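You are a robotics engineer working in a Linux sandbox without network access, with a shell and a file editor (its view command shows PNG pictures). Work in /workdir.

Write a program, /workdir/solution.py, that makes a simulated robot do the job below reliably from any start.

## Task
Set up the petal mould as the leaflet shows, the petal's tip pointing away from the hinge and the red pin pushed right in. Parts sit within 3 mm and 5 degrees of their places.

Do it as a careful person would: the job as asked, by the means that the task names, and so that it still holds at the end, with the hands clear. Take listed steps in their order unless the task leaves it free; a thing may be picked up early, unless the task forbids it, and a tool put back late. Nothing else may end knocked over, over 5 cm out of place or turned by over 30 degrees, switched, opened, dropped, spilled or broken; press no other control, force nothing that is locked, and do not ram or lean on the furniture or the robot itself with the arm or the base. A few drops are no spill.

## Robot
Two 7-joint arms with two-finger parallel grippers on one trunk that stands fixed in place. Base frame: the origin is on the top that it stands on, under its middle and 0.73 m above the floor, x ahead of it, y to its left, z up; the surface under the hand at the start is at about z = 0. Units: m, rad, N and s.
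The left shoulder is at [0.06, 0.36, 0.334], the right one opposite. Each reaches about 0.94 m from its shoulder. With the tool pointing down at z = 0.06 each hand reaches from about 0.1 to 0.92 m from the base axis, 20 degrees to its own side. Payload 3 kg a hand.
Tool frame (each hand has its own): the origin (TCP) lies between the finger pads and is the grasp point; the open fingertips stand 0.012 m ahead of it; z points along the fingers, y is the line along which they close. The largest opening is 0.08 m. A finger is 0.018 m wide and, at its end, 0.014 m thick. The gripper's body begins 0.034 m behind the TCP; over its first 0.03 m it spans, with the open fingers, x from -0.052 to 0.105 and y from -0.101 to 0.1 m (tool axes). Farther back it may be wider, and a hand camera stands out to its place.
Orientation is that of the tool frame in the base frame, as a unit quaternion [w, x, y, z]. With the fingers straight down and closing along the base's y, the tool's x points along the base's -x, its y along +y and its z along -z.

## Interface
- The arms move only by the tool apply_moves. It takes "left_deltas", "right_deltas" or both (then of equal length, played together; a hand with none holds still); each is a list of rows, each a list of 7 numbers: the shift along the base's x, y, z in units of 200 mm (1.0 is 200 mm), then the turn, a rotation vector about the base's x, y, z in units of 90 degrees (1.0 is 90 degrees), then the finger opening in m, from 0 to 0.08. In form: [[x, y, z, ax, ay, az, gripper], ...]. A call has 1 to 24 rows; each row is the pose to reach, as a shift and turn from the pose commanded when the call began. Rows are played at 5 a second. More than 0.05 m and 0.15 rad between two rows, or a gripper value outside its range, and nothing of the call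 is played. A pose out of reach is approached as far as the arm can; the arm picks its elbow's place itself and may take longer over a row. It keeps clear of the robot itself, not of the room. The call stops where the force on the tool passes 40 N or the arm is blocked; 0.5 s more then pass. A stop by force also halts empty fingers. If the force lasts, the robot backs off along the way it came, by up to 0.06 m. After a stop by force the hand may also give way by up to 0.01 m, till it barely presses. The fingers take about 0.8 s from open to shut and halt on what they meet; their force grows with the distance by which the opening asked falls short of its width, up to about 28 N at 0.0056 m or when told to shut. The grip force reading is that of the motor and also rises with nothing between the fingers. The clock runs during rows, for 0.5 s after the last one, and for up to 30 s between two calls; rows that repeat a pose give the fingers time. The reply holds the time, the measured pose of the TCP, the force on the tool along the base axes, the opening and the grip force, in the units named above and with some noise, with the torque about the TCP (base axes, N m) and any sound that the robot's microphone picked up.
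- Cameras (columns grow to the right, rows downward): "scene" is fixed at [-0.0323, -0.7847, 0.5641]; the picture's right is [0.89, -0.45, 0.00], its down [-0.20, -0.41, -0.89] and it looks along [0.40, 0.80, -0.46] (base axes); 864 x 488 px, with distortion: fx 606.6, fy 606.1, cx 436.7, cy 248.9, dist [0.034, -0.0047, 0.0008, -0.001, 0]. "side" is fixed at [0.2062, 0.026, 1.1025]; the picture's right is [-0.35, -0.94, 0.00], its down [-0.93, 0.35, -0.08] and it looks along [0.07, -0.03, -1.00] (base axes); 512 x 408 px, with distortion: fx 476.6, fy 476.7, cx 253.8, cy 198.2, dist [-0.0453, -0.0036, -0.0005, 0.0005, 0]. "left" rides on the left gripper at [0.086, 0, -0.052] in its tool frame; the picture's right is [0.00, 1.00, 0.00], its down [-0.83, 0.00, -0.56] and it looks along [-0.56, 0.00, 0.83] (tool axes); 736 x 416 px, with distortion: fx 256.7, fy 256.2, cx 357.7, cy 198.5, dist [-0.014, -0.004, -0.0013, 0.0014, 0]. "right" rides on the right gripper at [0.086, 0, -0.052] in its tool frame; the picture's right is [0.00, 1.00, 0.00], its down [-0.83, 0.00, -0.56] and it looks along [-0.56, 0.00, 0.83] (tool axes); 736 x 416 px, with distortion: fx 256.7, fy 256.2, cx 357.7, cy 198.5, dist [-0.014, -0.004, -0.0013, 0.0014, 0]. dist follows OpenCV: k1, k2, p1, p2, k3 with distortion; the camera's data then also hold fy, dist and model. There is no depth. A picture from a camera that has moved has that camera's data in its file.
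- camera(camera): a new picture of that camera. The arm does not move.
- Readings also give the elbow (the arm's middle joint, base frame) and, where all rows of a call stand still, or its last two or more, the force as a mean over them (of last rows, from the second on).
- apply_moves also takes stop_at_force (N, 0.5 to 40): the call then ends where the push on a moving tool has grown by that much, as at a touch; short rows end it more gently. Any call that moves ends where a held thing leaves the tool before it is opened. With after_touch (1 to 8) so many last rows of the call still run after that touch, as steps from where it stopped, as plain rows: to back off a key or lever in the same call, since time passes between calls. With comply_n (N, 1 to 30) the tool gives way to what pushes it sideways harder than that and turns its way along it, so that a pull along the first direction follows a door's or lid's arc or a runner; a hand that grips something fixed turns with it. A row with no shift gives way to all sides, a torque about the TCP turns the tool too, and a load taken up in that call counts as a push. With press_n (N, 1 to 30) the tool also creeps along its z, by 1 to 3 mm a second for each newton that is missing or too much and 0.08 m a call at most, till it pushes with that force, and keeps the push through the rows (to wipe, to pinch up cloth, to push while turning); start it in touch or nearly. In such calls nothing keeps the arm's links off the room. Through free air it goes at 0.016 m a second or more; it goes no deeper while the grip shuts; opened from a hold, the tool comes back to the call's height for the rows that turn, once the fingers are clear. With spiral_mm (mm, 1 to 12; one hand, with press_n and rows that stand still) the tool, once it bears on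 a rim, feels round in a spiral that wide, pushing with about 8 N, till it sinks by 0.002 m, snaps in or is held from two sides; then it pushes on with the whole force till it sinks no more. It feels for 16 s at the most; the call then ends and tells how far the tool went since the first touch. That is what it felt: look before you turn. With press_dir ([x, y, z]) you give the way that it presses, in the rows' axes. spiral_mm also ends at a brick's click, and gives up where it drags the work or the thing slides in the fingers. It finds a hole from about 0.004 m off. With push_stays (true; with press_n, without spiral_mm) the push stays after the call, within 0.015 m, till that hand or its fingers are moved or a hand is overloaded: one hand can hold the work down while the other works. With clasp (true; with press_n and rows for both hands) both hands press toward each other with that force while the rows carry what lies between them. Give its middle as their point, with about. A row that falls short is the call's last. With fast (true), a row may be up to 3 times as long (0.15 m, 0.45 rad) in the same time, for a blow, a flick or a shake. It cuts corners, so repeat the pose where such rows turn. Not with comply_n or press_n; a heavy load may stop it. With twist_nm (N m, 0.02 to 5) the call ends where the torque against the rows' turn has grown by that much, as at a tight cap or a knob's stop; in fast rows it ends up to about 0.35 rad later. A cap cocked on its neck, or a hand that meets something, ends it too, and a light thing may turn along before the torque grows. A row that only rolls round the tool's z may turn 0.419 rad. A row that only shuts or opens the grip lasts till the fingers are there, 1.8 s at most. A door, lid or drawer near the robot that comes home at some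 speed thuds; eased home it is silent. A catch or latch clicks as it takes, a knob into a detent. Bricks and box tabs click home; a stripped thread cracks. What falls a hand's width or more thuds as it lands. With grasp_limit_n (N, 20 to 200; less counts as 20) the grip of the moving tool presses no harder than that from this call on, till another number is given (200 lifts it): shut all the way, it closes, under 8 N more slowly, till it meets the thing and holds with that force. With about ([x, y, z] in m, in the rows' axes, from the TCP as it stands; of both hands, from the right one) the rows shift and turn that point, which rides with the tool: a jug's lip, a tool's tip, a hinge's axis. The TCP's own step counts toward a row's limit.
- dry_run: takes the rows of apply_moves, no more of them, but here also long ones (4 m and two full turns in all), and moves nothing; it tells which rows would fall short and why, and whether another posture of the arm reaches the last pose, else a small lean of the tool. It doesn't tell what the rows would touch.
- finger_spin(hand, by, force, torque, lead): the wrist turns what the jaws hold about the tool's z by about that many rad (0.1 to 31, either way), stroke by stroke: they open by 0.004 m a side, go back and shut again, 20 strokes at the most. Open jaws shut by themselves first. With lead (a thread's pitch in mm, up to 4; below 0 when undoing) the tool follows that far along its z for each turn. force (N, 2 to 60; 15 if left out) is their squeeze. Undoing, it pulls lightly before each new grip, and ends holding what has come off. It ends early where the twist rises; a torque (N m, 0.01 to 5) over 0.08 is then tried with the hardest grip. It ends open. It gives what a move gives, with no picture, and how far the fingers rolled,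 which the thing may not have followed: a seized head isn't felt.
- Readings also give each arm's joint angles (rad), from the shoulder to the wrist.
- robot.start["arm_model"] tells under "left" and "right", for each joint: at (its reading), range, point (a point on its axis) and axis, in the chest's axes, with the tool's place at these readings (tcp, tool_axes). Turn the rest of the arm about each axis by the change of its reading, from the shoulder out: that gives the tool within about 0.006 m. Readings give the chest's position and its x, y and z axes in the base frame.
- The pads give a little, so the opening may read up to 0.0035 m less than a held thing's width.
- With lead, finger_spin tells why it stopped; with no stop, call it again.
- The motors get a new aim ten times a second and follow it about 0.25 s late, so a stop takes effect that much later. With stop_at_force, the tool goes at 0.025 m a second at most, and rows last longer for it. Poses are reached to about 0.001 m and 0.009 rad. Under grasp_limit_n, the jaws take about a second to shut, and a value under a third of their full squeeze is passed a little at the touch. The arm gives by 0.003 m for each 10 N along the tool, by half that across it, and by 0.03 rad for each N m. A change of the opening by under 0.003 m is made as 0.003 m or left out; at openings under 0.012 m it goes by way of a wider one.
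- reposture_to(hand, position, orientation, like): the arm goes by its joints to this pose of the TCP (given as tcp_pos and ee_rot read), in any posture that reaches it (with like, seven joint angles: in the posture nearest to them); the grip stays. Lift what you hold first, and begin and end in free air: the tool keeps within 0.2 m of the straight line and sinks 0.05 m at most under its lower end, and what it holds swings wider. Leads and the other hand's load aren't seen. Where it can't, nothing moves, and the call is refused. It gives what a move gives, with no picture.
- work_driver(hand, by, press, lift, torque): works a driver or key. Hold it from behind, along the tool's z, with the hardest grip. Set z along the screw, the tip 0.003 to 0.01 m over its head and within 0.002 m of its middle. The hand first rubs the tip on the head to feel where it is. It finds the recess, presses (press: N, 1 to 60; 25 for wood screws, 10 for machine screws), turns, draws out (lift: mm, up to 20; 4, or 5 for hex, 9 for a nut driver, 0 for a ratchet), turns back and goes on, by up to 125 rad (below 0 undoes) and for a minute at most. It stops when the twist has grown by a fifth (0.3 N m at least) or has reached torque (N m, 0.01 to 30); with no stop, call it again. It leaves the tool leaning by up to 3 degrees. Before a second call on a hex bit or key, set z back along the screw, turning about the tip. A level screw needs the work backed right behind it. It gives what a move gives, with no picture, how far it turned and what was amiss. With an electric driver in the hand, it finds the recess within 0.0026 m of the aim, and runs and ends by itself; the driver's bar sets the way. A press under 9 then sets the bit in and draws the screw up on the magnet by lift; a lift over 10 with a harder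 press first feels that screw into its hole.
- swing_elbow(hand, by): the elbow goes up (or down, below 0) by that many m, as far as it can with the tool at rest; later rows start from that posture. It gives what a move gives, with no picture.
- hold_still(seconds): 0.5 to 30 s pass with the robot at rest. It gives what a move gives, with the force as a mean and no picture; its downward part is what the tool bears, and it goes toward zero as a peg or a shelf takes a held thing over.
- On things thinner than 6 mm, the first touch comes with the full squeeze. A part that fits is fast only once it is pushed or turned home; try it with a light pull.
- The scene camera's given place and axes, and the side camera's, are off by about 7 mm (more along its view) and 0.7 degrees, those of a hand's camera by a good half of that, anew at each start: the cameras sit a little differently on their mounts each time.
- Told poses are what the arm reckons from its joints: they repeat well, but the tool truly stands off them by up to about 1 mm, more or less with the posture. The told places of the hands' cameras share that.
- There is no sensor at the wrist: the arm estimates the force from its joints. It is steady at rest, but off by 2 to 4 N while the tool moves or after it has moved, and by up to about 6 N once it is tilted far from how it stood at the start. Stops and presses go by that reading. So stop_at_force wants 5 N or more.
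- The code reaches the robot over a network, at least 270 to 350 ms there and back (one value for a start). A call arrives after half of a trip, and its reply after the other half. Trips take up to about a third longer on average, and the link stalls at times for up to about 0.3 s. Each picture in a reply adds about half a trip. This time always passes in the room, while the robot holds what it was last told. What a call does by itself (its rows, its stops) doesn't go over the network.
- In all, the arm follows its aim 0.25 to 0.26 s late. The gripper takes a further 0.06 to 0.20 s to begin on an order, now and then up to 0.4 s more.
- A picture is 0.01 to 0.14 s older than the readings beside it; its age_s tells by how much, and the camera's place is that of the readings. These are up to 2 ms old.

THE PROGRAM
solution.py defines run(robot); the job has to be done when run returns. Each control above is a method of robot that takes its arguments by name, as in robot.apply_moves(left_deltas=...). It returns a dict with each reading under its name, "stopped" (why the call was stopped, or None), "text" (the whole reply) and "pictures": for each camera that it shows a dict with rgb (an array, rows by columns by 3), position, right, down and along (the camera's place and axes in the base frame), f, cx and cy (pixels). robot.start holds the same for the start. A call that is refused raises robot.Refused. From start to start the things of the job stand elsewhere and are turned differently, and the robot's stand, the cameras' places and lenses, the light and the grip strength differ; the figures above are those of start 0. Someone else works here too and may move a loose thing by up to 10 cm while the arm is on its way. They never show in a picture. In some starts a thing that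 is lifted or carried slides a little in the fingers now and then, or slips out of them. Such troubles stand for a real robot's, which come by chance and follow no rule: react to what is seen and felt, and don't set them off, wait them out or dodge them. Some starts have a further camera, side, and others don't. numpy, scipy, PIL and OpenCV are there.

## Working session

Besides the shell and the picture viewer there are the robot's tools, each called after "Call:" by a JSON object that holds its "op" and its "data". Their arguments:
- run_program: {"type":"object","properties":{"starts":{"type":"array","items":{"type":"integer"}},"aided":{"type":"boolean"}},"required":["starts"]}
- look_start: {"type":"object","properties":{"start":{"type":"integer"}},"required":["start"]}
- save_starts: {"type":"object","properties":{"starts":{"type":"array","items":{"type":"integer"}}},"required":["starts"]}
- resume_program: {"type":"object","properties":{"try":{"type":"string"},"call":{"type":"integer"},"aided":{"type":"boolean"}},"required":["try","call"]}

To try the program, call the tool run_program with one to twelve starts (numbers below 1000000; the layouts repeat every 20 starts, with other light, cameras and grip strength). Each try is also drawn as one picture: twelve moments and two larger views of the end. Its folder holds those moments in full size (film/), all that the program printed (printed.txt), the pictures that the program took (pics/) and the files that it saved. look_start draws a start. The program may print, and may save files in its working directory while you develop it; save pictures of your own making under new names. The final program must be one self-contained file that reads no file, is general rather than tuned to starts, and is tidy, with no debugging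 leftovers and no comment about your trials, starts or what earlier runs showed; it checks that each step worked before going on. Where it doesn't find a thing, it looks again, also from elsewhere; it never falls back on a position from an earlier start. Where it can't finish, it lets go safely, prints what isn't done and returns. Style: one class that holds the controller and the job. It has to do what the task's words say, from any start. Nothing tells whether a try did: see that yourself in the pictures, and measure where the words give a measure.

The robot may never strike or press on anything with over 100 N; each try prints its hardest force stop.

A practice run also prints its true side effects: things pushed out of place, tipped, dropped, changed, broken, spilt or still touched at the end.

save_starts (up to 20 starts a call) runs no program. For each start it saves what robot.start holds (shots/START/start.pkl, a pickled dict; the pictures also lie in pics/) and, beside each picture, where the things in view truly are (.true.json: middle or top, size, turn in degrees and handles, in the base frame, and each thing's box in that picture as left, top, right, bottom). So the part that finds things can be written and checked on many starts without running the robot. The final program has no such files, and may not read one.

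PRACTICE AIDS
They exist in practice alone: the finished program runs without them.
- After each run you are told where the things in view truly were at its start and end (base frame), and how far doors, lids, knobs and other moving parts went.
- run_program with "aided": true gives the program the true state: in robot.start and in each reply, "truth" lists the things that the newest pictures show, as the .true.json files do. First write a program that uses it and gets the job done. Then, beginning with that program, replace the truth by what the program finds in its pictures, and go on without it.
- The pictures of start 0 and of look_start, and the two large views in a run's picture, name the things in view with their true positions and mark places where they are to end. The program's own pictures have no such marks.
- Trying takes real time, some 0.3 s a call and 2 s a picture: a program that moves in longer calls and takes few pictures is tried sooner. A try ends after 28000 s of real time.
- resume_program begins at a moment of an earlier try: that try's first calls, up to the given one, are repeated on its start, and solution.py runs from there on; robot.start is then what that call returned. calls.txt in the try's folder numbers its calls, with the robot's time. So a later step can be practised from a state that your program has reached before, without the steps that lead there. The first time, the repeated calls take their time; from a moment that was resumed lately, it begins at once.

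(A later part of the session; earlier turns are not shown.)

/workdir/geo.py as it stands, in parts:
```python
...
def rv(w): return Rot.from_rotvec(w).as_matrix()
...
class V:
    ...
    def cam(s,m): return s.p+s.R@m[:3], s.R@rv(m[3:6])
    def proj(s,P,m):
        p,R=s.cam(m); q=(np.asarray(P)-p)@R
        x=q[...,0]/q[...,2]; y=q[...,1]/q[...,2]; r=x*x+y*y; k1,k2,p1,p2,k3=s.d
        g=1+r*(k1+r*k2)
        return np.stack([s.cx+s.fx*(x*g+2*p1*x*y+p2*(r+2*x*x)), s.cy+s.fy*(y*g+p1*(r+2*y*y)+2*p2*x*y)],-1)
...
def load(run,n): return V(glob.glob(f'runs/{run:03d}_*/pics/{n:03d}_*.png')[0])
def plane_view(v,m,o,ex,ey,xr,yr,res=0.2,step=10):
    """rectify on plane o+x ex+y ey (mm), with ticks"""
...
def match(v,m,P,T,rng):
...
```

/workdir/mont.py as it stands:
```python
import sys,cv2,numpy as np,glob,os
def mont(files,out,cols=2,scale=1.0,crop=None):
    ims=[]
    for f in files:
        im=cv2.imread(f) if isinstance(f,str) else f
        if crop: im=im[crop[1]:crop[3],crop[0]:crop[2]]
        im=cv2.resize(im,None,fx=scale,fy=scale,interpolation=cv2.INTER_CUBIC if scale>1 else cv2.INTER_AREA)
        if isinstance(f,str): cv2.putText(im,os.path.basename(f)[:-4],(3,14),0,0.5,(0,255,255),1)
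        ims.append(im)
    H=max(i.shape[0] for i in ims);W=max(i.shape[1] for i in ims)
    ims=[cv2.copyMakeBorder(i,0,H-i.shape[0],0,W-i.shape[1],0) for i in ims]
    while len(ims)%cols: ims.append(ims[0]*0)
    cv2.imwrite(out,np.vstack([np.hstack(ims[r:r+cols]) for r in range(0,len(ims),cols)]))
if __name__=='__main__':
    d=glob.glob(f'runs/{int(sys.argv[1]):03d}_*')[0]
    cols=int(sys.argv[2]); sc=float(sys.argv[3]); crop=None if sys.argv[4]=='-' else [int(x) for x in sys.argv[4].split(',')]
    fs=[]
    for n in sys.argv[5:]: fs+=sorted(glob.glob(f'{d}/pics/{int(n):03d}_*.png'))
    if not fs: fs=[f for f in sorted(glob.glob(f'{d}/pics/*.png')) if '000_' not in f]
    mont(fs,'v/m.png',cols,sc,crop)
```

View /workdir/v/m.png

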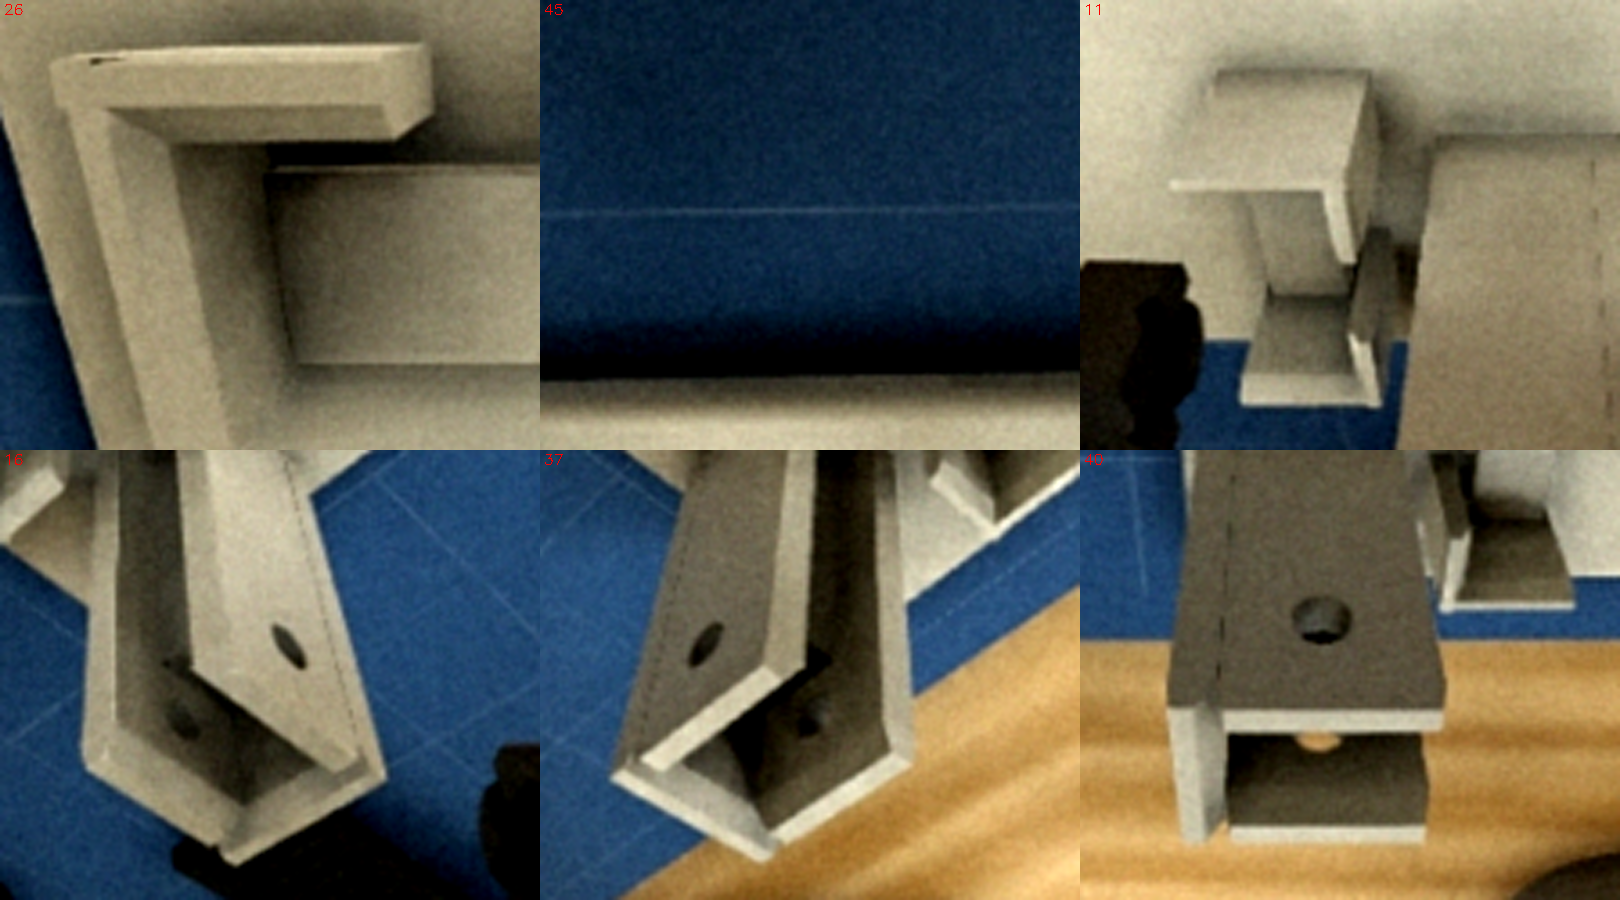

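View /workdir/v/m2.png

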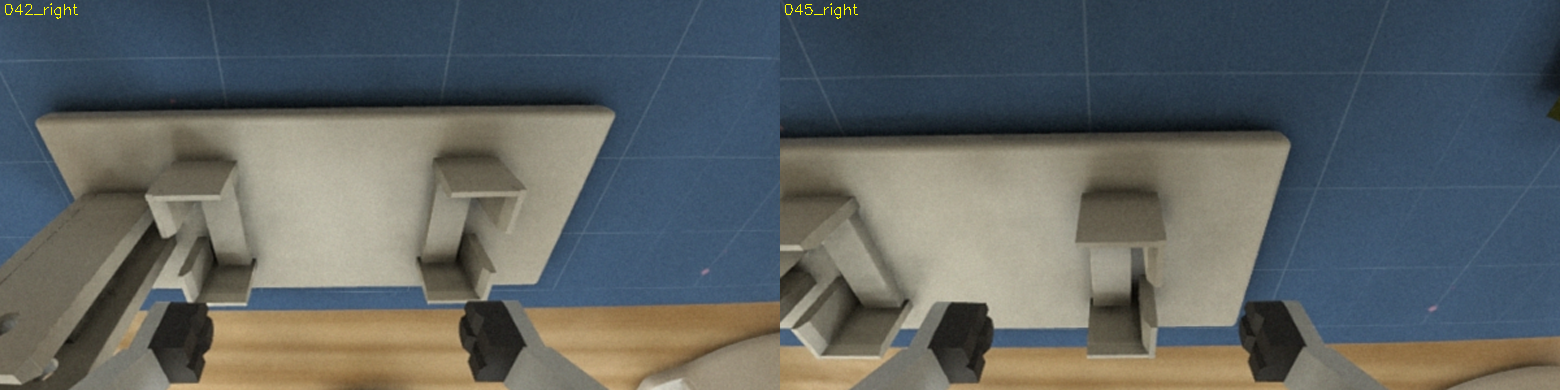

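```bash
cd /workdir; cat > shape.py <<'EOF'
from geo import *
def unit(a): return a/(np.linalg.norm(a,axis=-1,keepdims=True)+1e-15)
class Shape:
    def __init__(s): s.E=[]; s.solids=[]; s.cnt=None
    def loft(s,rings,solid=True,inv=False,only=None):
        r=np.array(rings,float)/1000; c=r.mean((0,1)); nx=np.roll(r,-1,1)
        N=unit(np.cross(nx[1:]-r[:-1],r[1:]-nx[:-1])); mid=(r[1:]+r[:-1]+nx[1:]+nx[:-1])/4
        sg=np.sign((N*(mid-c)).sum()); N*=sg
        ax=unit(np.cross(r[0]-r[0].mean(0),nx[0]-r[0].mean(0)).sum(0)); ax*=np.sign(ax@(r[-1].mean(0)-r[0].mean(0)))
        k=r.shape[1]
        if solid:
            nn=np.vstack([N.reshape(-1,3),-ax,ax]); s.solids.append((nn,(r.reshape(-1,3)@nn.T).max(0)))
        if inv: N=-N
        Nx=np.concatenate([np.tile(-ax,(1,k,1)),N,np.tile(ax,(1,k,1))])
        for i in range(len(r)):
            if only is None or i in only:
                for j in range(k): s.E.append((r[i,j],nx[i,j],Nx[i,j],Nx[i+1,j]))
        if only is None:
            for i in range(len(r)-1):
                for j in range(k): s.E.append((r[i,j],r[i+1,j],N[i,j-1],N[i,j]))
    def line(s,pts,n,closed=True):
        p=np.array(pts,float)/1000; n=np.array(n,float)
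        for j in range(len(p)-(not closed)): s.E.append((p[j],p[(j+1)%len(p)],n,2*n))
    def done(s,cnt=None,step=0.002):
        A,B,N1,N2=[np.array(x) for x in zip(*s.E)]
        s.cnt=cnt if cnt is not None else np.maximum(1,np.round(np.linalg.norm(B-A,axis=1)/step)).astype(int)
        i=np.repeat(np.arange(len(A)),s.cnt); t=(np.arange(len(i))-np.repeat(np.cumsum(s.cnt)-s.cnt,s.cnt)+0.5)/s.cnt[i]
        s.P=A[i]+t[:,None]*(B-A)[i]; s.T=unit(B-A)[i]; s.N1=N1[i]; s.N2=N2[i]; s.id=i
        d=(s.N1*s.N2).sum(1); s.smooth=(d>0.84)&(d<1.5)
        return s
    def blocked(s,P,c,shrink=0.00015):
        out=np.zeros(len(P),bool); D=c-P
        for n,h in s.solids:
            a=P@n.T-(h-shrink); b=D@n.T; t=-a/np.where(np.abs(b)<1e-12,1e-12,b)
            out|=np.where(b<0,t,0).max(1)<np.where(b>=0,t,1).min(1)
        return out
    def visible(s,c):
        v=unit(c-s.P); a=(v*s.N1).sum(1); b=(v*s.N2).sum(1)
        ok=np.where(s.smooth,a*b<0,(a>0.05)|(b>0.05))
        i=np.flatnonzero(ok)
        cnt=np.zeros(len(i),int)
        for n,h in s.solids: cnt+=((s.P[i]@n.T-h).max(1)<0.0002)
        i=i[cnt<2]
        return i[~s.blocked(s.P[i],c)]
def circ(r,n=24): a=np.arange(n)*2*np.pi/n; return np.c_[np.cos(a),np.sin(a)]*r
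def rect(x0,x1,y0,y1): return np.array([[x0,y0],[x1,y0],[x1,y1],[x0,y1]],float)
def rrect(l,w,r):
    o=[]
    for q,(sx,sy) in enumerate([(1,1),(-1,1),(-1,-1),(1,-1)]):
        for a in np.radians(q*90+np.array([0,30,60,90])): o.append([sx*(l/2-r)+r*np.cos(a),sy*(w/2-r)+r*np.sin(a)])
    return np.array(o)
def at(p,axis,v): return np.insert(np.array(p,float),axis,v,axis=1)
def lonely(uv,t,idx,gap):
    from scipy.spatial import cKDTree
    ok=np.ones(len(uv),bool)
    if len(uv)<2: return ok
    pr=cKDTree(uv).query_pairs(gap+2.5,output_type='ndarray')
    if len(pr):
        i,j=pr.T; d=uv[j]-uv[i]; par=np.abs((t[i]*t[j]).sum(1))>0.8
        dn=np.abs(d[:,0]*t[i,1]-d[:,1]*t[i,0]); bad=par&(dn>0.6)&(dn<gap)&(idx[i]!=idx[j])
        ok[i[bad]]=False; ok[j[bad]]=False
    return ok
def pose(x): return np.array([x[0],x[1],x[2]]),rv([0,0,x[3]])
def corr(v,m,sh,O,R,rng,gap=3,thr=5):
    c=(v.cam(m)[0]-O)@R; i=sh.visible(c); P=sh.P[i]@R.T+O
    front=(P-v.p)@v.R[:,2]>0.5*np.linalg.norm(P-v.p,axis=1); i=i[front]; P=P[front]
    if len(i)==0: return i,np.zeros((0,2)),np.zeros((0,2))
    q,n,ok,b=match(v,m,P,sh.T[i]@R.T,rng)
    ok&=lonely(v.proj(P,m),np.c_[n[:,1],-n[:,0]],sh.id[i],gap)&(b>thr)
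    return i[ok],q[ok],n[ok]
def overlay(v,m,sh,O,R,s=3,box=None,pad=12):
    c=(v.cam(m)[0]-O)@R; i=sh.visible(c); uv=v.proj(sh.P[i]@R.T+O,m)
    if box is None: box=np.r_[np.maximum(uv.min(0)-pad,0),np.minimum(uv.max(0)+pad,[736,416])].astype(int)
    im=cv2.resize(v.bgr[box[1]:box[3],box[0]:box[2]],None,fx=s,fy=s,interpolation=cv2.INTER_CUBIC)
    for u in (uv-box[:2]+0.5)*s-0.5: cv2.circle(im,(int(u[0]*16),int(u[1]*16)),12,(0,255,0),-1,cv2.LINE_AA,4)
    cv2.putText(im,v.name,(3,14),0,0.5,(0,255,255),1)
    return im
EOF
cat > fitbase.py <<'EOF'
from shape import *
from mont import mont
import pickle
D=dict(H=12,r=2.5,sx0=51,sx1=78,sy0=28.7,sy1=33,syt=31.3,sz=44,szc=36,ex0=72.5,ex1=80,ext=77,ey0=11,ey1=33,ez=44,ezc=36,
 lx0=51,lx1=69,lz=20,cx0=-114.5,cx1=-83.5,cy0=8.5,cy1=17.5,cyt0=12,cyt1=16,cz=108,czi=100,czo=100,bx0=-121.5,bx1=-112.5,bxt=-116,bz=108,bzc=98,hx=-99.5,hz=92,hr=4.5,tx=-94,tz=83,xc=0)
def base(d):
    g=type('G',(),d); s=Shape(); r=g.r
    s.loft([at(rrect(260-2*r*(1-np.cos(a)),110-2*r*(1-np.cos(a)),r*np.cos(a)+0.05),2,z+r*np.sin(a)) for z,aa in((r,[-90,-60,-30,0]),(g.H-r,[0,30,60,90])) for a in np.radians(aa)])
    for a in(1,-1):
        for b in(1,-1):
            pr=[[b*g.sy0,5],[b*g.sy1,5],[b*g.sy1,g.sz],[b*g.syt,g.sz],[b*g.sy0,g.szc]]
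            s.loft([at(pr,0,g.xc+a*g.sx0),at(pr,0,g.xc+a*g.sx1)])
            pr=[[g.xc+a*g.ex0,5],[g.xc+a*g.ex1,5],[g.xc+a*g.ex1,g.ez],[g.xc+a*g.ext,g.ez],[g.xc+a*g.ex0,g.ezc]]
            s.loft([at(pr,1,b*g.ey0),at(pr,1,b*g.ey1)])
        q=rect(g.xc+a*g.lx0,g.xc+a*g.lx1,-30,30); s.loft([at(q,2,5),at(q,2,g.lz)])
        pr=[[a*g.cy0,5],[a*g.cy1,5],[a*g.cy1,g.czo],[a*g.cyt1,g.cz],[a*g.cyt0,g.cz],[a*g.cy0,g.czi]]
        s.loft([at(pr,0,g.cx0),at(pr,0,g.cx1)])
        s.line(at(circ(g.hr,16)+[g.hx,g.hz],1,a*g.cy1),[0,a,0])
    pr=[[g.bx0,5],[g.bx1,5],[g.bx1,g.bzc],[g.bxt,g.bz],[g.bx0,g.bz]]
    s.loft([at(pr,1,-g.cy1),at(pr,1,g.cy1)])
    q=rect(-115,g.tx,-10,10); s.loft([at(q,2,5),at(q,2,g.tz)])
    return s
if __name__=='__main__':
    grp=[[7,9,11,14,16,19,21,23,26,28,30,33],[40,42,45,47,50,52]]
    vs=[(k,load(3,n)) for k,g in enumerate(grp) for n in g]
    keys=list(D); d0=np.array([D[k] for k in keys],float)
    x=np.r_[0.2748,0.0351,-np.pi/2,0.274,0.035,-np.pi/2-0.008,0.0005,0.0025,-0.003,0.006,0.001,0.003,d0/1000]
    cnt=base(D).done().cnt
    def mk(x): return base(dict(zip(keys,x[12:]*1000))).done(cnt)
    def ps(x,k): return pose([x[3*k],x[3*k+1],0.009,x[3*k+2]])
    for it,rng in enumerate([5,4,3,3,2.5,2,2,1.5,1.5]):
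        sh=mk(x); M=[corr(v,x[6:12],sh,*ps(x,k),rng) for k,v in vs]
        def res(x):
            sh=mk(x); o=[]
            for (k,v),(i,q,n) in zip(vs,M):
                O,R=ps(x,k); o.append(((v.proj(sh.P[i]@R.T+O,x[6:12])-q)*n).sum(1))
            return np.concatenate(o+[(x[12:]*1000-d0)*(0.3 if it else 1)])
        r=least_squares(res,x,loss='cauchy',f_scale=max(0.3,rng/5),x_scale=1e-3,max_nfev=8); x=r.x
        print(rng,np.round(x[:12]*1000,2),round(np.median(np.abs(r.fun)),3),len(r.fun))
    print({k:round(float(a*1000),2) for k,a in zip(keys,x[12:])})
    pickle.dump((x,keys),open('base.pkl','wb'))
    sh=mk(x)
    mont([overlay(v,x[6:12],sh,*ps(x,k),2.5,b) for (k,v),b in [(vs[1],(260,130,460,310)),(vs[4],(270,110,470,310)),(vs[6],(260,100,460,320)),(vs[8],(200,10,400,170)),(vs[12],(290,140,490,330)),(vs[13],(180,130,380,310))]],'v/m.png',3)
EOF
time python3 fitbase.py
```

```text
5 [ 2.74590e+02  3.55700e+01 -1.57284e+03  2.73720e+02  3.51000e+01
 -1.57231e+03 -7.00000e-02  1.31000e+00 -3.40000e+00  3.15000e+00
  2.72000e+00  4.34000e+00] 0.437 11177
4 [ 2.74540e+02  3.55600e+01 -1.57223e+03  2.73310e+02  3.49000e+01
 -1.56609e+03 -1.80000e-01  1.06000e+00 -3.16000e+00  3.25000e+00
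  3.42000e+00  3.95000e+00] 0.346 12005
3 [ 2.74570e+02  3.56000e+01 -1.57193e+03  2.73250e+02  3.48700e+01
 -1.56526e+03 -2.10000e-01  1.20000e+00 -3.08000e+00  3.93000e+00
  3.51000e+00  3.51000e+00] 0.307 12232
3 [ 2.74570e+02  3.56000e+01 -1.57199e+03  2.73230e+02  3.48800e+01
 -1.56521e+03 -2.10000e-01  1.25000e+00 -3.09000e+00  4.17000e+00
  3.46000e+00  3.58000e+00] 0.309 12400
2.5 [ 2.74570e+02  3.56000e+01 -1.57191e+03  2.73220e+02  3.48700e+01
 -1.56516e+03 -2.20000e-01  1.24000e+00 -3.06000e+00  4.16000e+00
  3.52000e+00  3.50000e+00] 0.297 12214
2 [ 2.74570e+02  3.56000e+01 -1.57170e+03  2.73200e+02  3.48200e+01
 -1.56496e+03 -2.30000e-01  1.17000e+00 -2.88000e+00  4.28000e+00
  3.64000e+00  3.23000e+00] 0.279 11789
2 [ 2.74570e+02  3.56100e+01 -1.57170e+03  2.73200e+02  3.48200e+01
 -1.56487e+03 -2.30000e-01  1.16000e+00 -2.83000e+00  4.33000e+00
  3.65000e+00  3.21000e+00] 0.278 11728
1.5 [ 2.74560e+02  3.56100e+01 -1.57151e+03  2.73190e+02  3.47500e+01
 -1.56460e+03 -2.50000e-01  1.13000e+00 -2.64000e+00  4.56000e+00
  3.80000e+00  2.97000e+00] 0.256 11478
1.5 [ 2.74550e+02  3.56200e+01 -1.57150e+03  2.73180e+02  3.47300e+01
 -1.56455e+03 -2.20000e-01  1.10000e+00 -2.56000e+00  4.66000e+00
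  3.74000e+00  2.91000e+00] 0.252 11417
{'H': 13.7, 'r': 3.62, 'sx0': 50.0, 'sx1': 76.92, 'sy0': 28.48, 'sy1': 33.43, 'syt': 31.02, 'sz': 43.08, 'szc': 38.72, 'ex0': 74.47, 'ex1': 79.94, 'ext': 77.02, 'ey0': 12.02, 'ey1': 33.92, 'ez': 42.85, 'ezc': 38.79, 'lx0': 51.88, 'lx1': 69.84, 'lz': 18.52, 'cx0': -107.58, 'cx1': -82.8, 'cy0': 7.97, 'cy1': 16.63, 'cyt0': 11.55, 'cyt1': 16.26, 'cz': 107.23, 'czi': 103.31, 'czo': 103.45, 'bx0': -121.84, 'bx1': -113.78, 'bxt': -113.84, 'bz': 107.17, 'bzc': 97.96, 'hx': -99.61, 'hz': 91.69, 'hr': 4.32, 'tx': -94.09, 'tz': 81.56, 'xc': 1.17}
real	0m29.727s
user	0m42.596s
sys	0m0.273s
```

View /workdir/v/m.png

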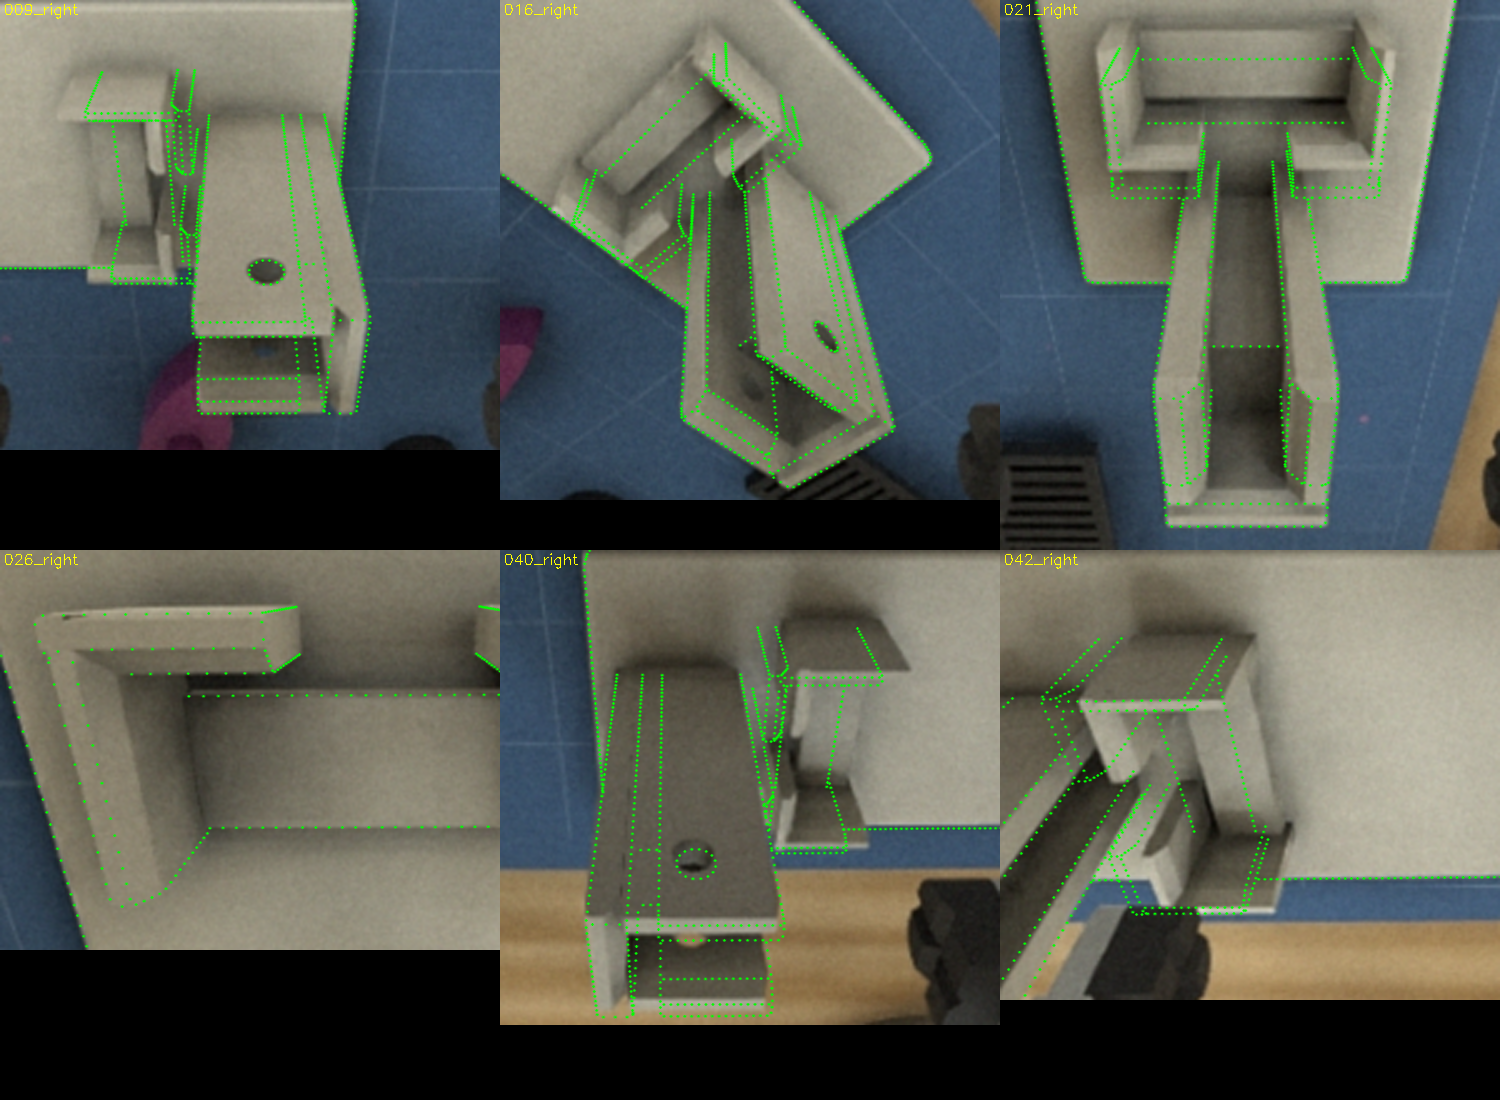

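```bash
cd /workdir; python3 - <<'EOF'
s=open('fitbase.py').read()
s=s.replace("sx0=51,sx1=78,sy0=28.7,sy1=33,syt=31.3,sz=44,szc=36,ex0=72.5,ex1=80,ext=77,ey0=11,ey1=33,ez=44,ezc=36","sx0=46,sx1=73,sy0=28.7,sy1=33.5,syt=31.5,sz=43.5,szc=37,ex0=70.7,ex1=76,ext=73.5,ey0=12,ey1=33.5,ez=43.5,ezc=37").replace("lx0=51,lx1=69,lz=20","lx0=48,lx1=66,lz=19").replace("xc=0)","xc=5)").replace("cx0=-114.5","cx0=-115").replace("bxt=-116","bxt=-117")
s=s.replace("grp=[[7,9,11,14,16,19,21,23,26,28,30,33],[40,42,45,47,50,52]]","grp=[[7,9,11,14,16,19,21,23,26,28,30,33,35,37,40],[42,45,47,50,52]]").replace("vs[13]","vs[15]").replace("vs[12]","vs[14]")
open('fitbase.py','w').write(s)
EOF
time python3 fitbase.py | tail -3
```

```text
 -1.56468e+03 -3.90000e-01  1.65000e+00 -3.19000e+00  4.76000e+00
  4.56000e+00  2.89000e+00] 0.238 14052
{'H': 15.28, 'r': 4.67, 'sx0': 46.0, 'sx1': 73.0, 'sy0': 28.53, 'sy1': 33.5, 'syt': 31.0, 'sz': 43.87, 'szc': 39.49, 'ex0': 70.58, 'ex1': 75.74, 'ext': 73.09, 'ey0': 11.91, 'ey1': 34.01, 'ez': 43.78, 'ezc': 39.35, 'lx0': 48.04, 'lx1': 65.88, 'lz': 19.59, 'cx0': -113.95, 'cx1': -82.81, 'cy0': 8.76, 'cy1': 16.59, 'cyt0': 11.57, 'cyt1': 16.28, 'cz': 108.03, 'czi': 103.37, 'czo': 104.26, 'bx0': -121.74, 'bx1': -111.43, 'bxt': -117.44, 'bz': 108.05, 'bzc': 98.35, 'hx': -99.56, 'hz': 92.26, 'hr': 4.44, 'tx': -94.61, 'tz': 82.12, 'xc': 4.99}
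real	0m30.962s
user	0m44.145s
sys	0m0.261s
```

View /workdir/v/m.png

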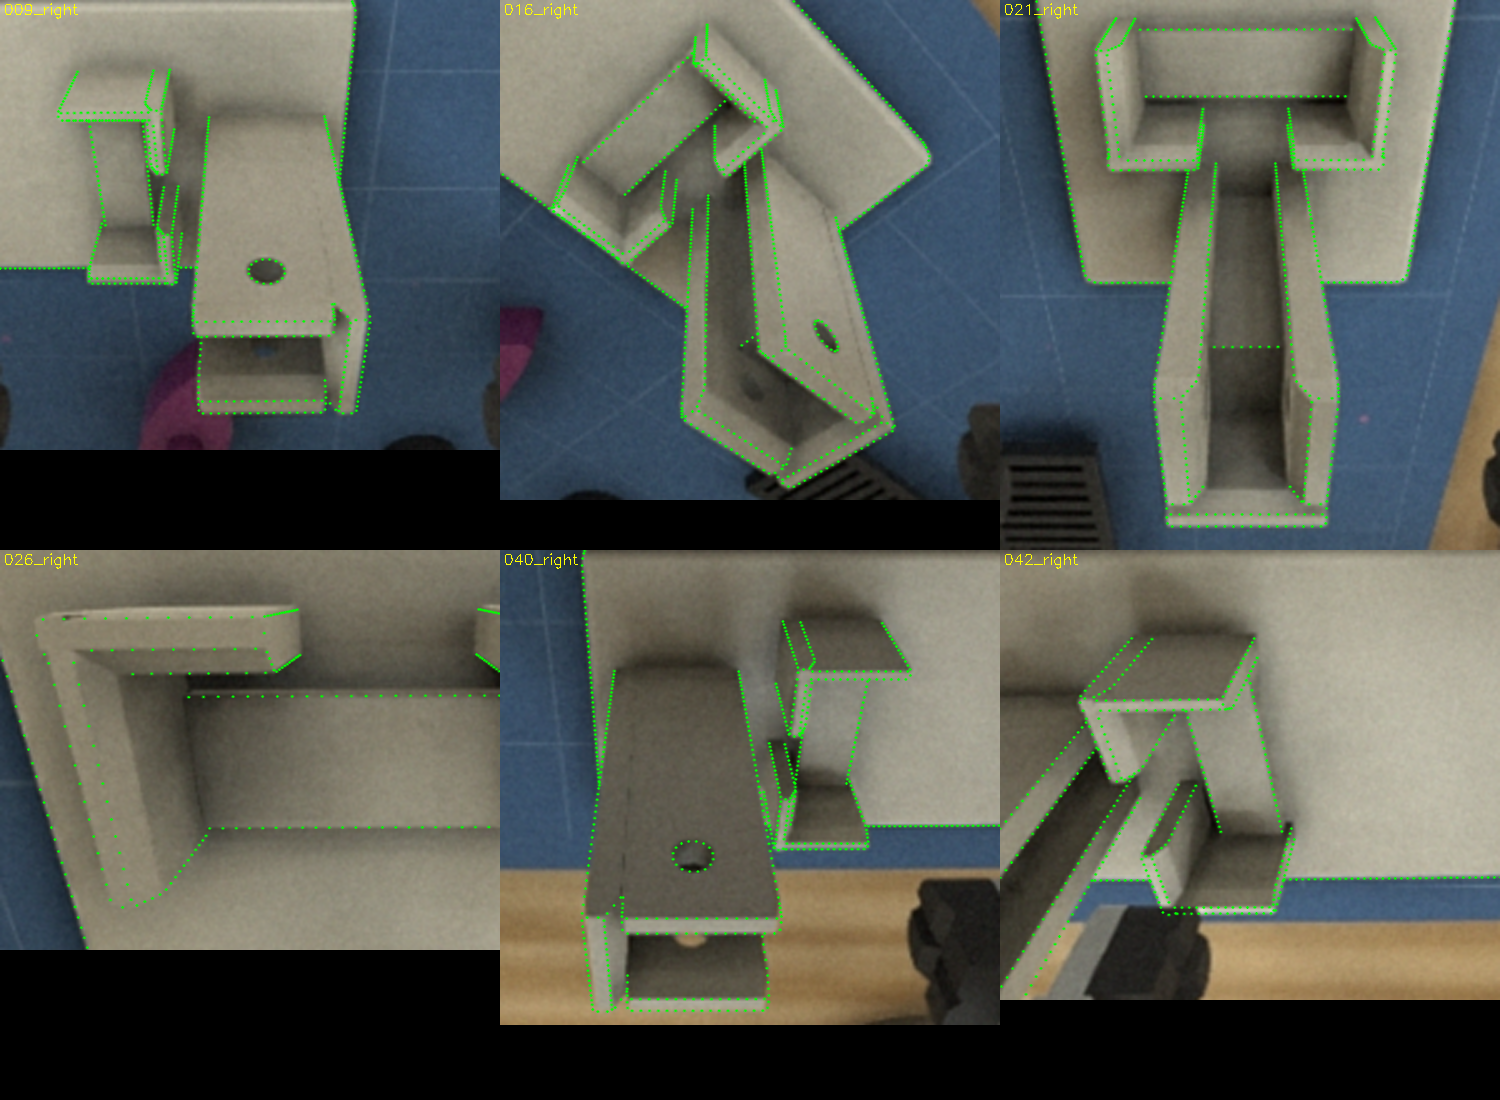

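```bash
cd /workdir
cat > t.py <<'EOF'
from shape import *
from mont import mont
def box(l,w,h):
    s=Shape(); q=rect(-l/2,l/2,-w/2,w/2); s.loft([at(q,2,0),at(q,2,h)]); return s.done()
def cal(items):
    x=np.r_[np.zeros(6),np.concatenate([[it[1][0],it[1][1],it[1][3]] for it in items])]
    def ps(x,k): return pose([x[6+3*k],x[7+3*k],items[k][1][2],x[8+3*k]])
    for rng in [12,10,8,6,4,3,2,2]:
        M=[(k,v,corr(v,x[:6],it[0],*ps(x,k),rng,gap=2)) for k,it in enumerate(items) for v in it[2]]
        def res(x):
            o=[]
            for k,v,(i,q,n) in M:
                O,R=ps(x,k); o.append(((v.proj(items[k][0].P[i]@R.T+O,x[:6])-q)*n).sum(1))
            return np.concatenate(o+[x[:6]*300])
        r=least_squares(res,x,loss='cauchy',f_scale=max(0.3,rng/5),x_scale=1e-3); x=r.x
    print(np.round(x*1000,2),np.median(np.abs(r.fun)),len(r.fun)); return x
L=lambda *a:[load(4,n) for n in a]
xl=cal([(box(140,56,8),[0.365,0.32,0.019,-np.pi/2],L(5,7,10,12,14)),(box(140,56,20),[0.486,0.326,0.009,np.radians(51)],L(17,19,22,24,27,29))])
xr=cal([(box(140,56,6),[0.365,-0.26,0.019,-np.pi/2],L(49,51,54,56,59,61)),(box(212,16,20),[0.465,-0.247,0.009,-np.pi/2],L(59,61,64,66,68,71,73,75))])
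np.savez('cal4.npz',l=xl,r=xr)
ml,mr=xl[:6],xr[:6]; ez=np.array([0,0,1.]); ex,ey,_=rv([0,0,-np.pi/2]).T; dx,dy,_=rv([0,0,xl[11]]).T
ims=[plane_view(load(4,41),ml,[0.45,0.129,0.039],ex,ey,(-70,70),(-30,30),0.18),
plane_view(load(4,19),ml,[xl[9],xl[10],0.029],dx,dy,(-72,72),(-32,32),0.18),
plane_view(load(4,34),ml,[0.45,0.129,0.009],ex,ez,(-70,70),(-10,55),0.18),
plane_view(load(4,87),mr,[0.452,-0.07,0.027],ey,-ex,(-45,45),(-20,20),0.12),
plane_view(load(4,66),mr,[0.465,-0.247,0.009],ex,ez,(60,120),(-5,50),0.15),
plane_view(load(4,71),mr,[0.457,-0.247,0.009],ex,ez,(-115,-65),(-5,35),0.12)]
mont(ims,'v/m.png',2)
EOF
python3 t.py
```

```text
[-3.97000e+00  2.45000e+00  4.74000e+00  1.05000e+00  1.08700e+01
 -7.41000e+00  3.64230e+02  3.15050e+02 -1.56087e+03  4.85230e+02
  3.26950e+02  9.06150e+02] 0.3043665085082583 2455
[-2.28000e+00  4.27000e+00  5.35000e+00 -4.62000e+00  6.20000e-01
  9.14000e+00  3.64300e+02 -2.59910e+02 -1.57110e+03  4.64300e+02
 -2.46750e+02 -1.57151e+03] 0.26161301596350056 3497
```

View /workdir/v/m.png

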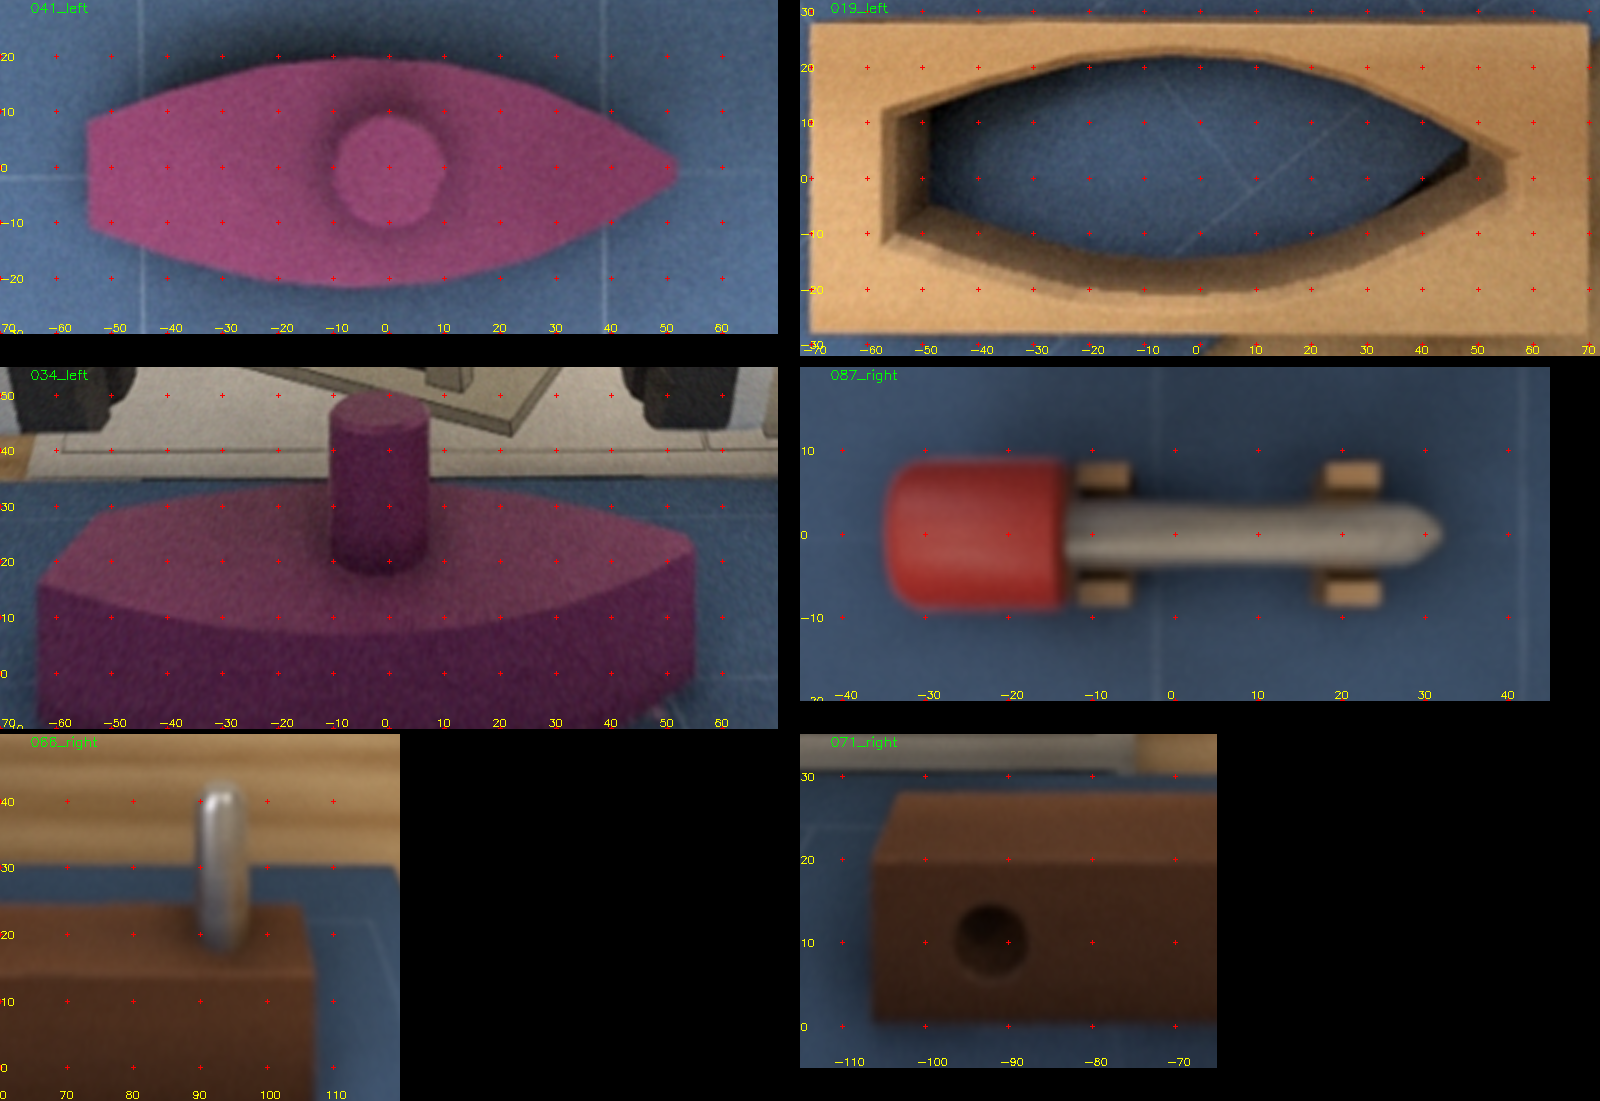

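```bash
cd /workdir; cat > fitparts.py <<'EOF'
from shape import *
from mont import mont
XS=np.linspace(-55,55,12)
def petal(d,grow=0):
    w=np.array([d[f'w{i}'] for i in range(12)]); x=XS.copy()
    p=np.vstack([np.c_[x,-w],np.c_[x,w][::-1]])
    e=unit(np.roll(p,-1,0)-p); n=np.c_[e[:,1],-e[:,0]]; n0=np.roll(n,1,0)
    return p+grow*(n+n0)/(1+(n*n0).sum(1))[:,None]
W={f'w{i}':w for i,w in enumerate([10,13.5,17,19.7,21.2,21.6,21,19.3,16.5,12.5,7.3,1.5])}
def rev(pr,c=(0,0),n=24,axis=2): return [at(circ(r,n)+c,axis,z) for z,r in pr]
def box(l,w,h):
    s=Shape(); q=rect(-l/2,l/2,-w/2,w/2); s.loft([at(q,2,0),at(q,2,h)]); return s
def plunger(d):
    s=Shape(); p=petal(d); s.loft([at(p,2,0),at(p,2,d['ph'])]); s.loft(rev([(10,d['kr']),(d['kh']-d['kc'],d['kr']),(d['kh'],d['kr']-d['kc'])],(d['kx'],0))); return s
def deckle(d):
    s=box(d['dl'],d['dw'],20); s.loft([at(petal(d,d['g0']),2,d['dz']),at(petal(d,d['g1']),2,20)],solid=False,inv=True,only=[]); s.line(at(petal(d,d['g1']),2,20),[0,0,1]); s.line(at(petal(d,d['g0']),2,d['dz']),[0,0,1]); return s
def grid(d):
    s=box(140,56,8)
    for k in range(13):
        c=(k-6)*d['gp']; s.line(at(rect(c-d['gs'],c+d['gs'],-d['gl'],d['gl']),2,8),[0,0,1])
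    return s
def sieve(d):
    s=box(140,56,6); s.line(at(rect(-d['sl'],d['sl'],-d['sw'],d['sw']),2,6),[0,0,1]); return s
def lever(d):
    s=box(d['ll'],d['lw'],d['lh']); s.loft(rev([(10,d['pr']),(d['pz'],d['pr']),(42,d['pt'])],(d['px'],0),16))
    for a in(1,-1): s.line(at(circ(d['hr'],16)+[d['hx'],d['hz']],1,a*8),[0,a,0])
    return s
def pin(d):
    s=Shape(); s.loft(rev([(d['n0'],d['nr']-d['nc']),(d['n0']+d['nc'],d['nr']),(d['n1'],d['nr'])],axis=0)); s.loft(rev([(-20,d['sr']),(d['n2'],d['sr']),(d['n3'],d['tr'])],n=16,axis=0)); return s
def weight(d):
    s=Shape(); s.loft(rev([(0,d['wr']),(d['wh'],d['wr'])],n=36)); s.line(at(circ(d['whr'],16),2,d['wh']),[0,0,1]); return s
D=dict(W,ph=22,kr=9,kh=48,kc=0.8,kx=0,dl=140,dw=56,g0=0.6,g1=2.6,dz=16,gp=10.3,gs=2.2,gl=22,sl=64,sw=22,ll=212,lw=16,lh=20,pr=3.8,pz=38,pt=1.5,px=93,hr=4.5,hx=-92,hz=10,n0=-32,nr=9,nc=1.5,n1=-12,sr=3.9,n2=27,n3=32,tr=1,wr=22,wh=26,whr=4.8)
c=np.load('cal4.npz'); L=lambda *a:[load(4,n) for n in a]
items=[(grid,[0.365,0.32,0.019,-np.pi/2],L(5,7,10,12,14)),(deckle,[0.486,0.326,0.009,0.89],L(17,19,22,24,27,29)),(plunger,[0.45,0.129,0.009,-np.pi/2],L(32,34,36,39,41,44)),
(sieve,[0.365,-0.26,0.019,-np.pi/2],L(49,51,54,56,59,61)),(lever,[0.465,-0.247,0.009,-np.pi/2],L(59,61,64,66,68,71,73,75)),(pin,[0.452,-0.07,0.027,0],L(78,80,83,85,87,90,95)),(weight,[0.487,-0.011,0.009,0],L(90,92,95,87))]
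keys=list(D); d0=np.array([D[k] for k in keys],float); nI=len(items)
x=np.r_[c['l'][:6],c['r'][:6],np.concatenate([[it[1][0],it[1][1],it[1][3]] for it in items]),d0/1000]; x0=x.copy()
cnts=[it[0](D).done().cnt for it in items]; o=12+3*nI
from functools import lru_cache
def mk(x): d=dict(zip(keys,x[o:]*1000)); return [it[0](d).done(c) for it,c in zip(items,cnts)]
def ps(x,k): return pose([x[12+3*k],x[13+3*k],items[k][1][2],x[14+3*k]])
mo=lambda x,v:x[:6] if v.hand=='left' else x[6:12]
for it,rng in enumerate([5,4,3,3,2,2,1.5]):
    S=mk(x); M=[(k,v,corr(v,mo(x,v),S[k],*ps(x,k),rng)) for k,t in enumerate(items) for v in t[2]]
    def res(x):
        S=mk(x); r=[]
        for k,v,(i,q,n) in M:
            O,R=ps(x,k); r.append(((v.proj(S[k].P[i]@R.T+O,mo(x,v))-q)*n).sum(1))
        return np.concatenate(r+[(x[o:]*1000-d0)*(0.5 if it else 3),(x[12:o]-x0[12:o])*100])
    r=least_squares(res,x,loss='cauchy',f_scale=max(0.3,rng/5),x_scale=1e-3,max_nfev=6); x=r.x
np.set_printoptions(suppress=True,linewidth=200)
print(np.round(x[:o]*1000,2),np.median(np.abs(r.fun)))
print({k:round(float(a*1000),2) for k,a in zip(keys,x[o:])})
np.savez('cal4b.npz',l=x[:6],r=x[6:12]); S=mk(x)
mont([overlay(items[k][2][j],mo(x,items[k][2][j]),S[k],*ps(x,k),s) for k,j,s in [(0,1,1.8),(1,1,1.7),(2,2,2.2),(5,1,3),(5,2,3),(6,2,3)]],'v/m.png',3)
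EOF
time python3 fitparts.py
```

```text
[   -3.07     2.47     4.26     0.81     4.87    -3.75    -2.46     3.67     5.5     -7.33     1.78     9.4    364.15   320.91 -1567.57   485.24   326.96   900.88   449.16   130.64 -1566.95   364.26
  -259.97 -1570.82   464.39  -246.74 -1571.94   451.57   -70.      -2.23   486.45   -11.03    -0.43] 0.2567584157112939
{'w0': 10.09, 'w1': 13.69, 'w2': 16.71, 'w3': 19.33, 'w4': 20.79, 'w5': 21.47, 'w6': 21.02, 'w7': 19.67, 'w8': 17.19, 'w9': 13.33, 'w10': 8.43, 'w11': 2.96, 'ph': 24.26, 'kr': 9.14, 'kh': 48.49, 'kc': 1.04, 'kx': -0.33, 'dl': 140.86, 'dw': 56.14, 'g0': 0.6, 'g1': 2.43, 'dz': 16.0, 'gp': 10.36, 'gs': 2.13, 'gl': 22.12, 'sl': 64.28, 'sw': 22.53, 'll': 212.3, 'lw': 15.97, 'lh': 19.44, 'pr': 4.13, 'pz': 39.07, 'pt': 2.42, 'px': 93.24, 'hr': 4.24, 'hx': -91.71, 'hz': 10.36, 'n0': -32.43, 'nr': 8.98, 'nc': 1.62, 'n1': -11.69, 'sr': 3.89, 'n2': 27.93, 'n3': 31.67, 'tr': 1.44, 'wr': 22.06, 'wh': 25.23, 'whr': 5.33}
real	0m24.644s
user	0m30.099s
sys	0m0.404s
```

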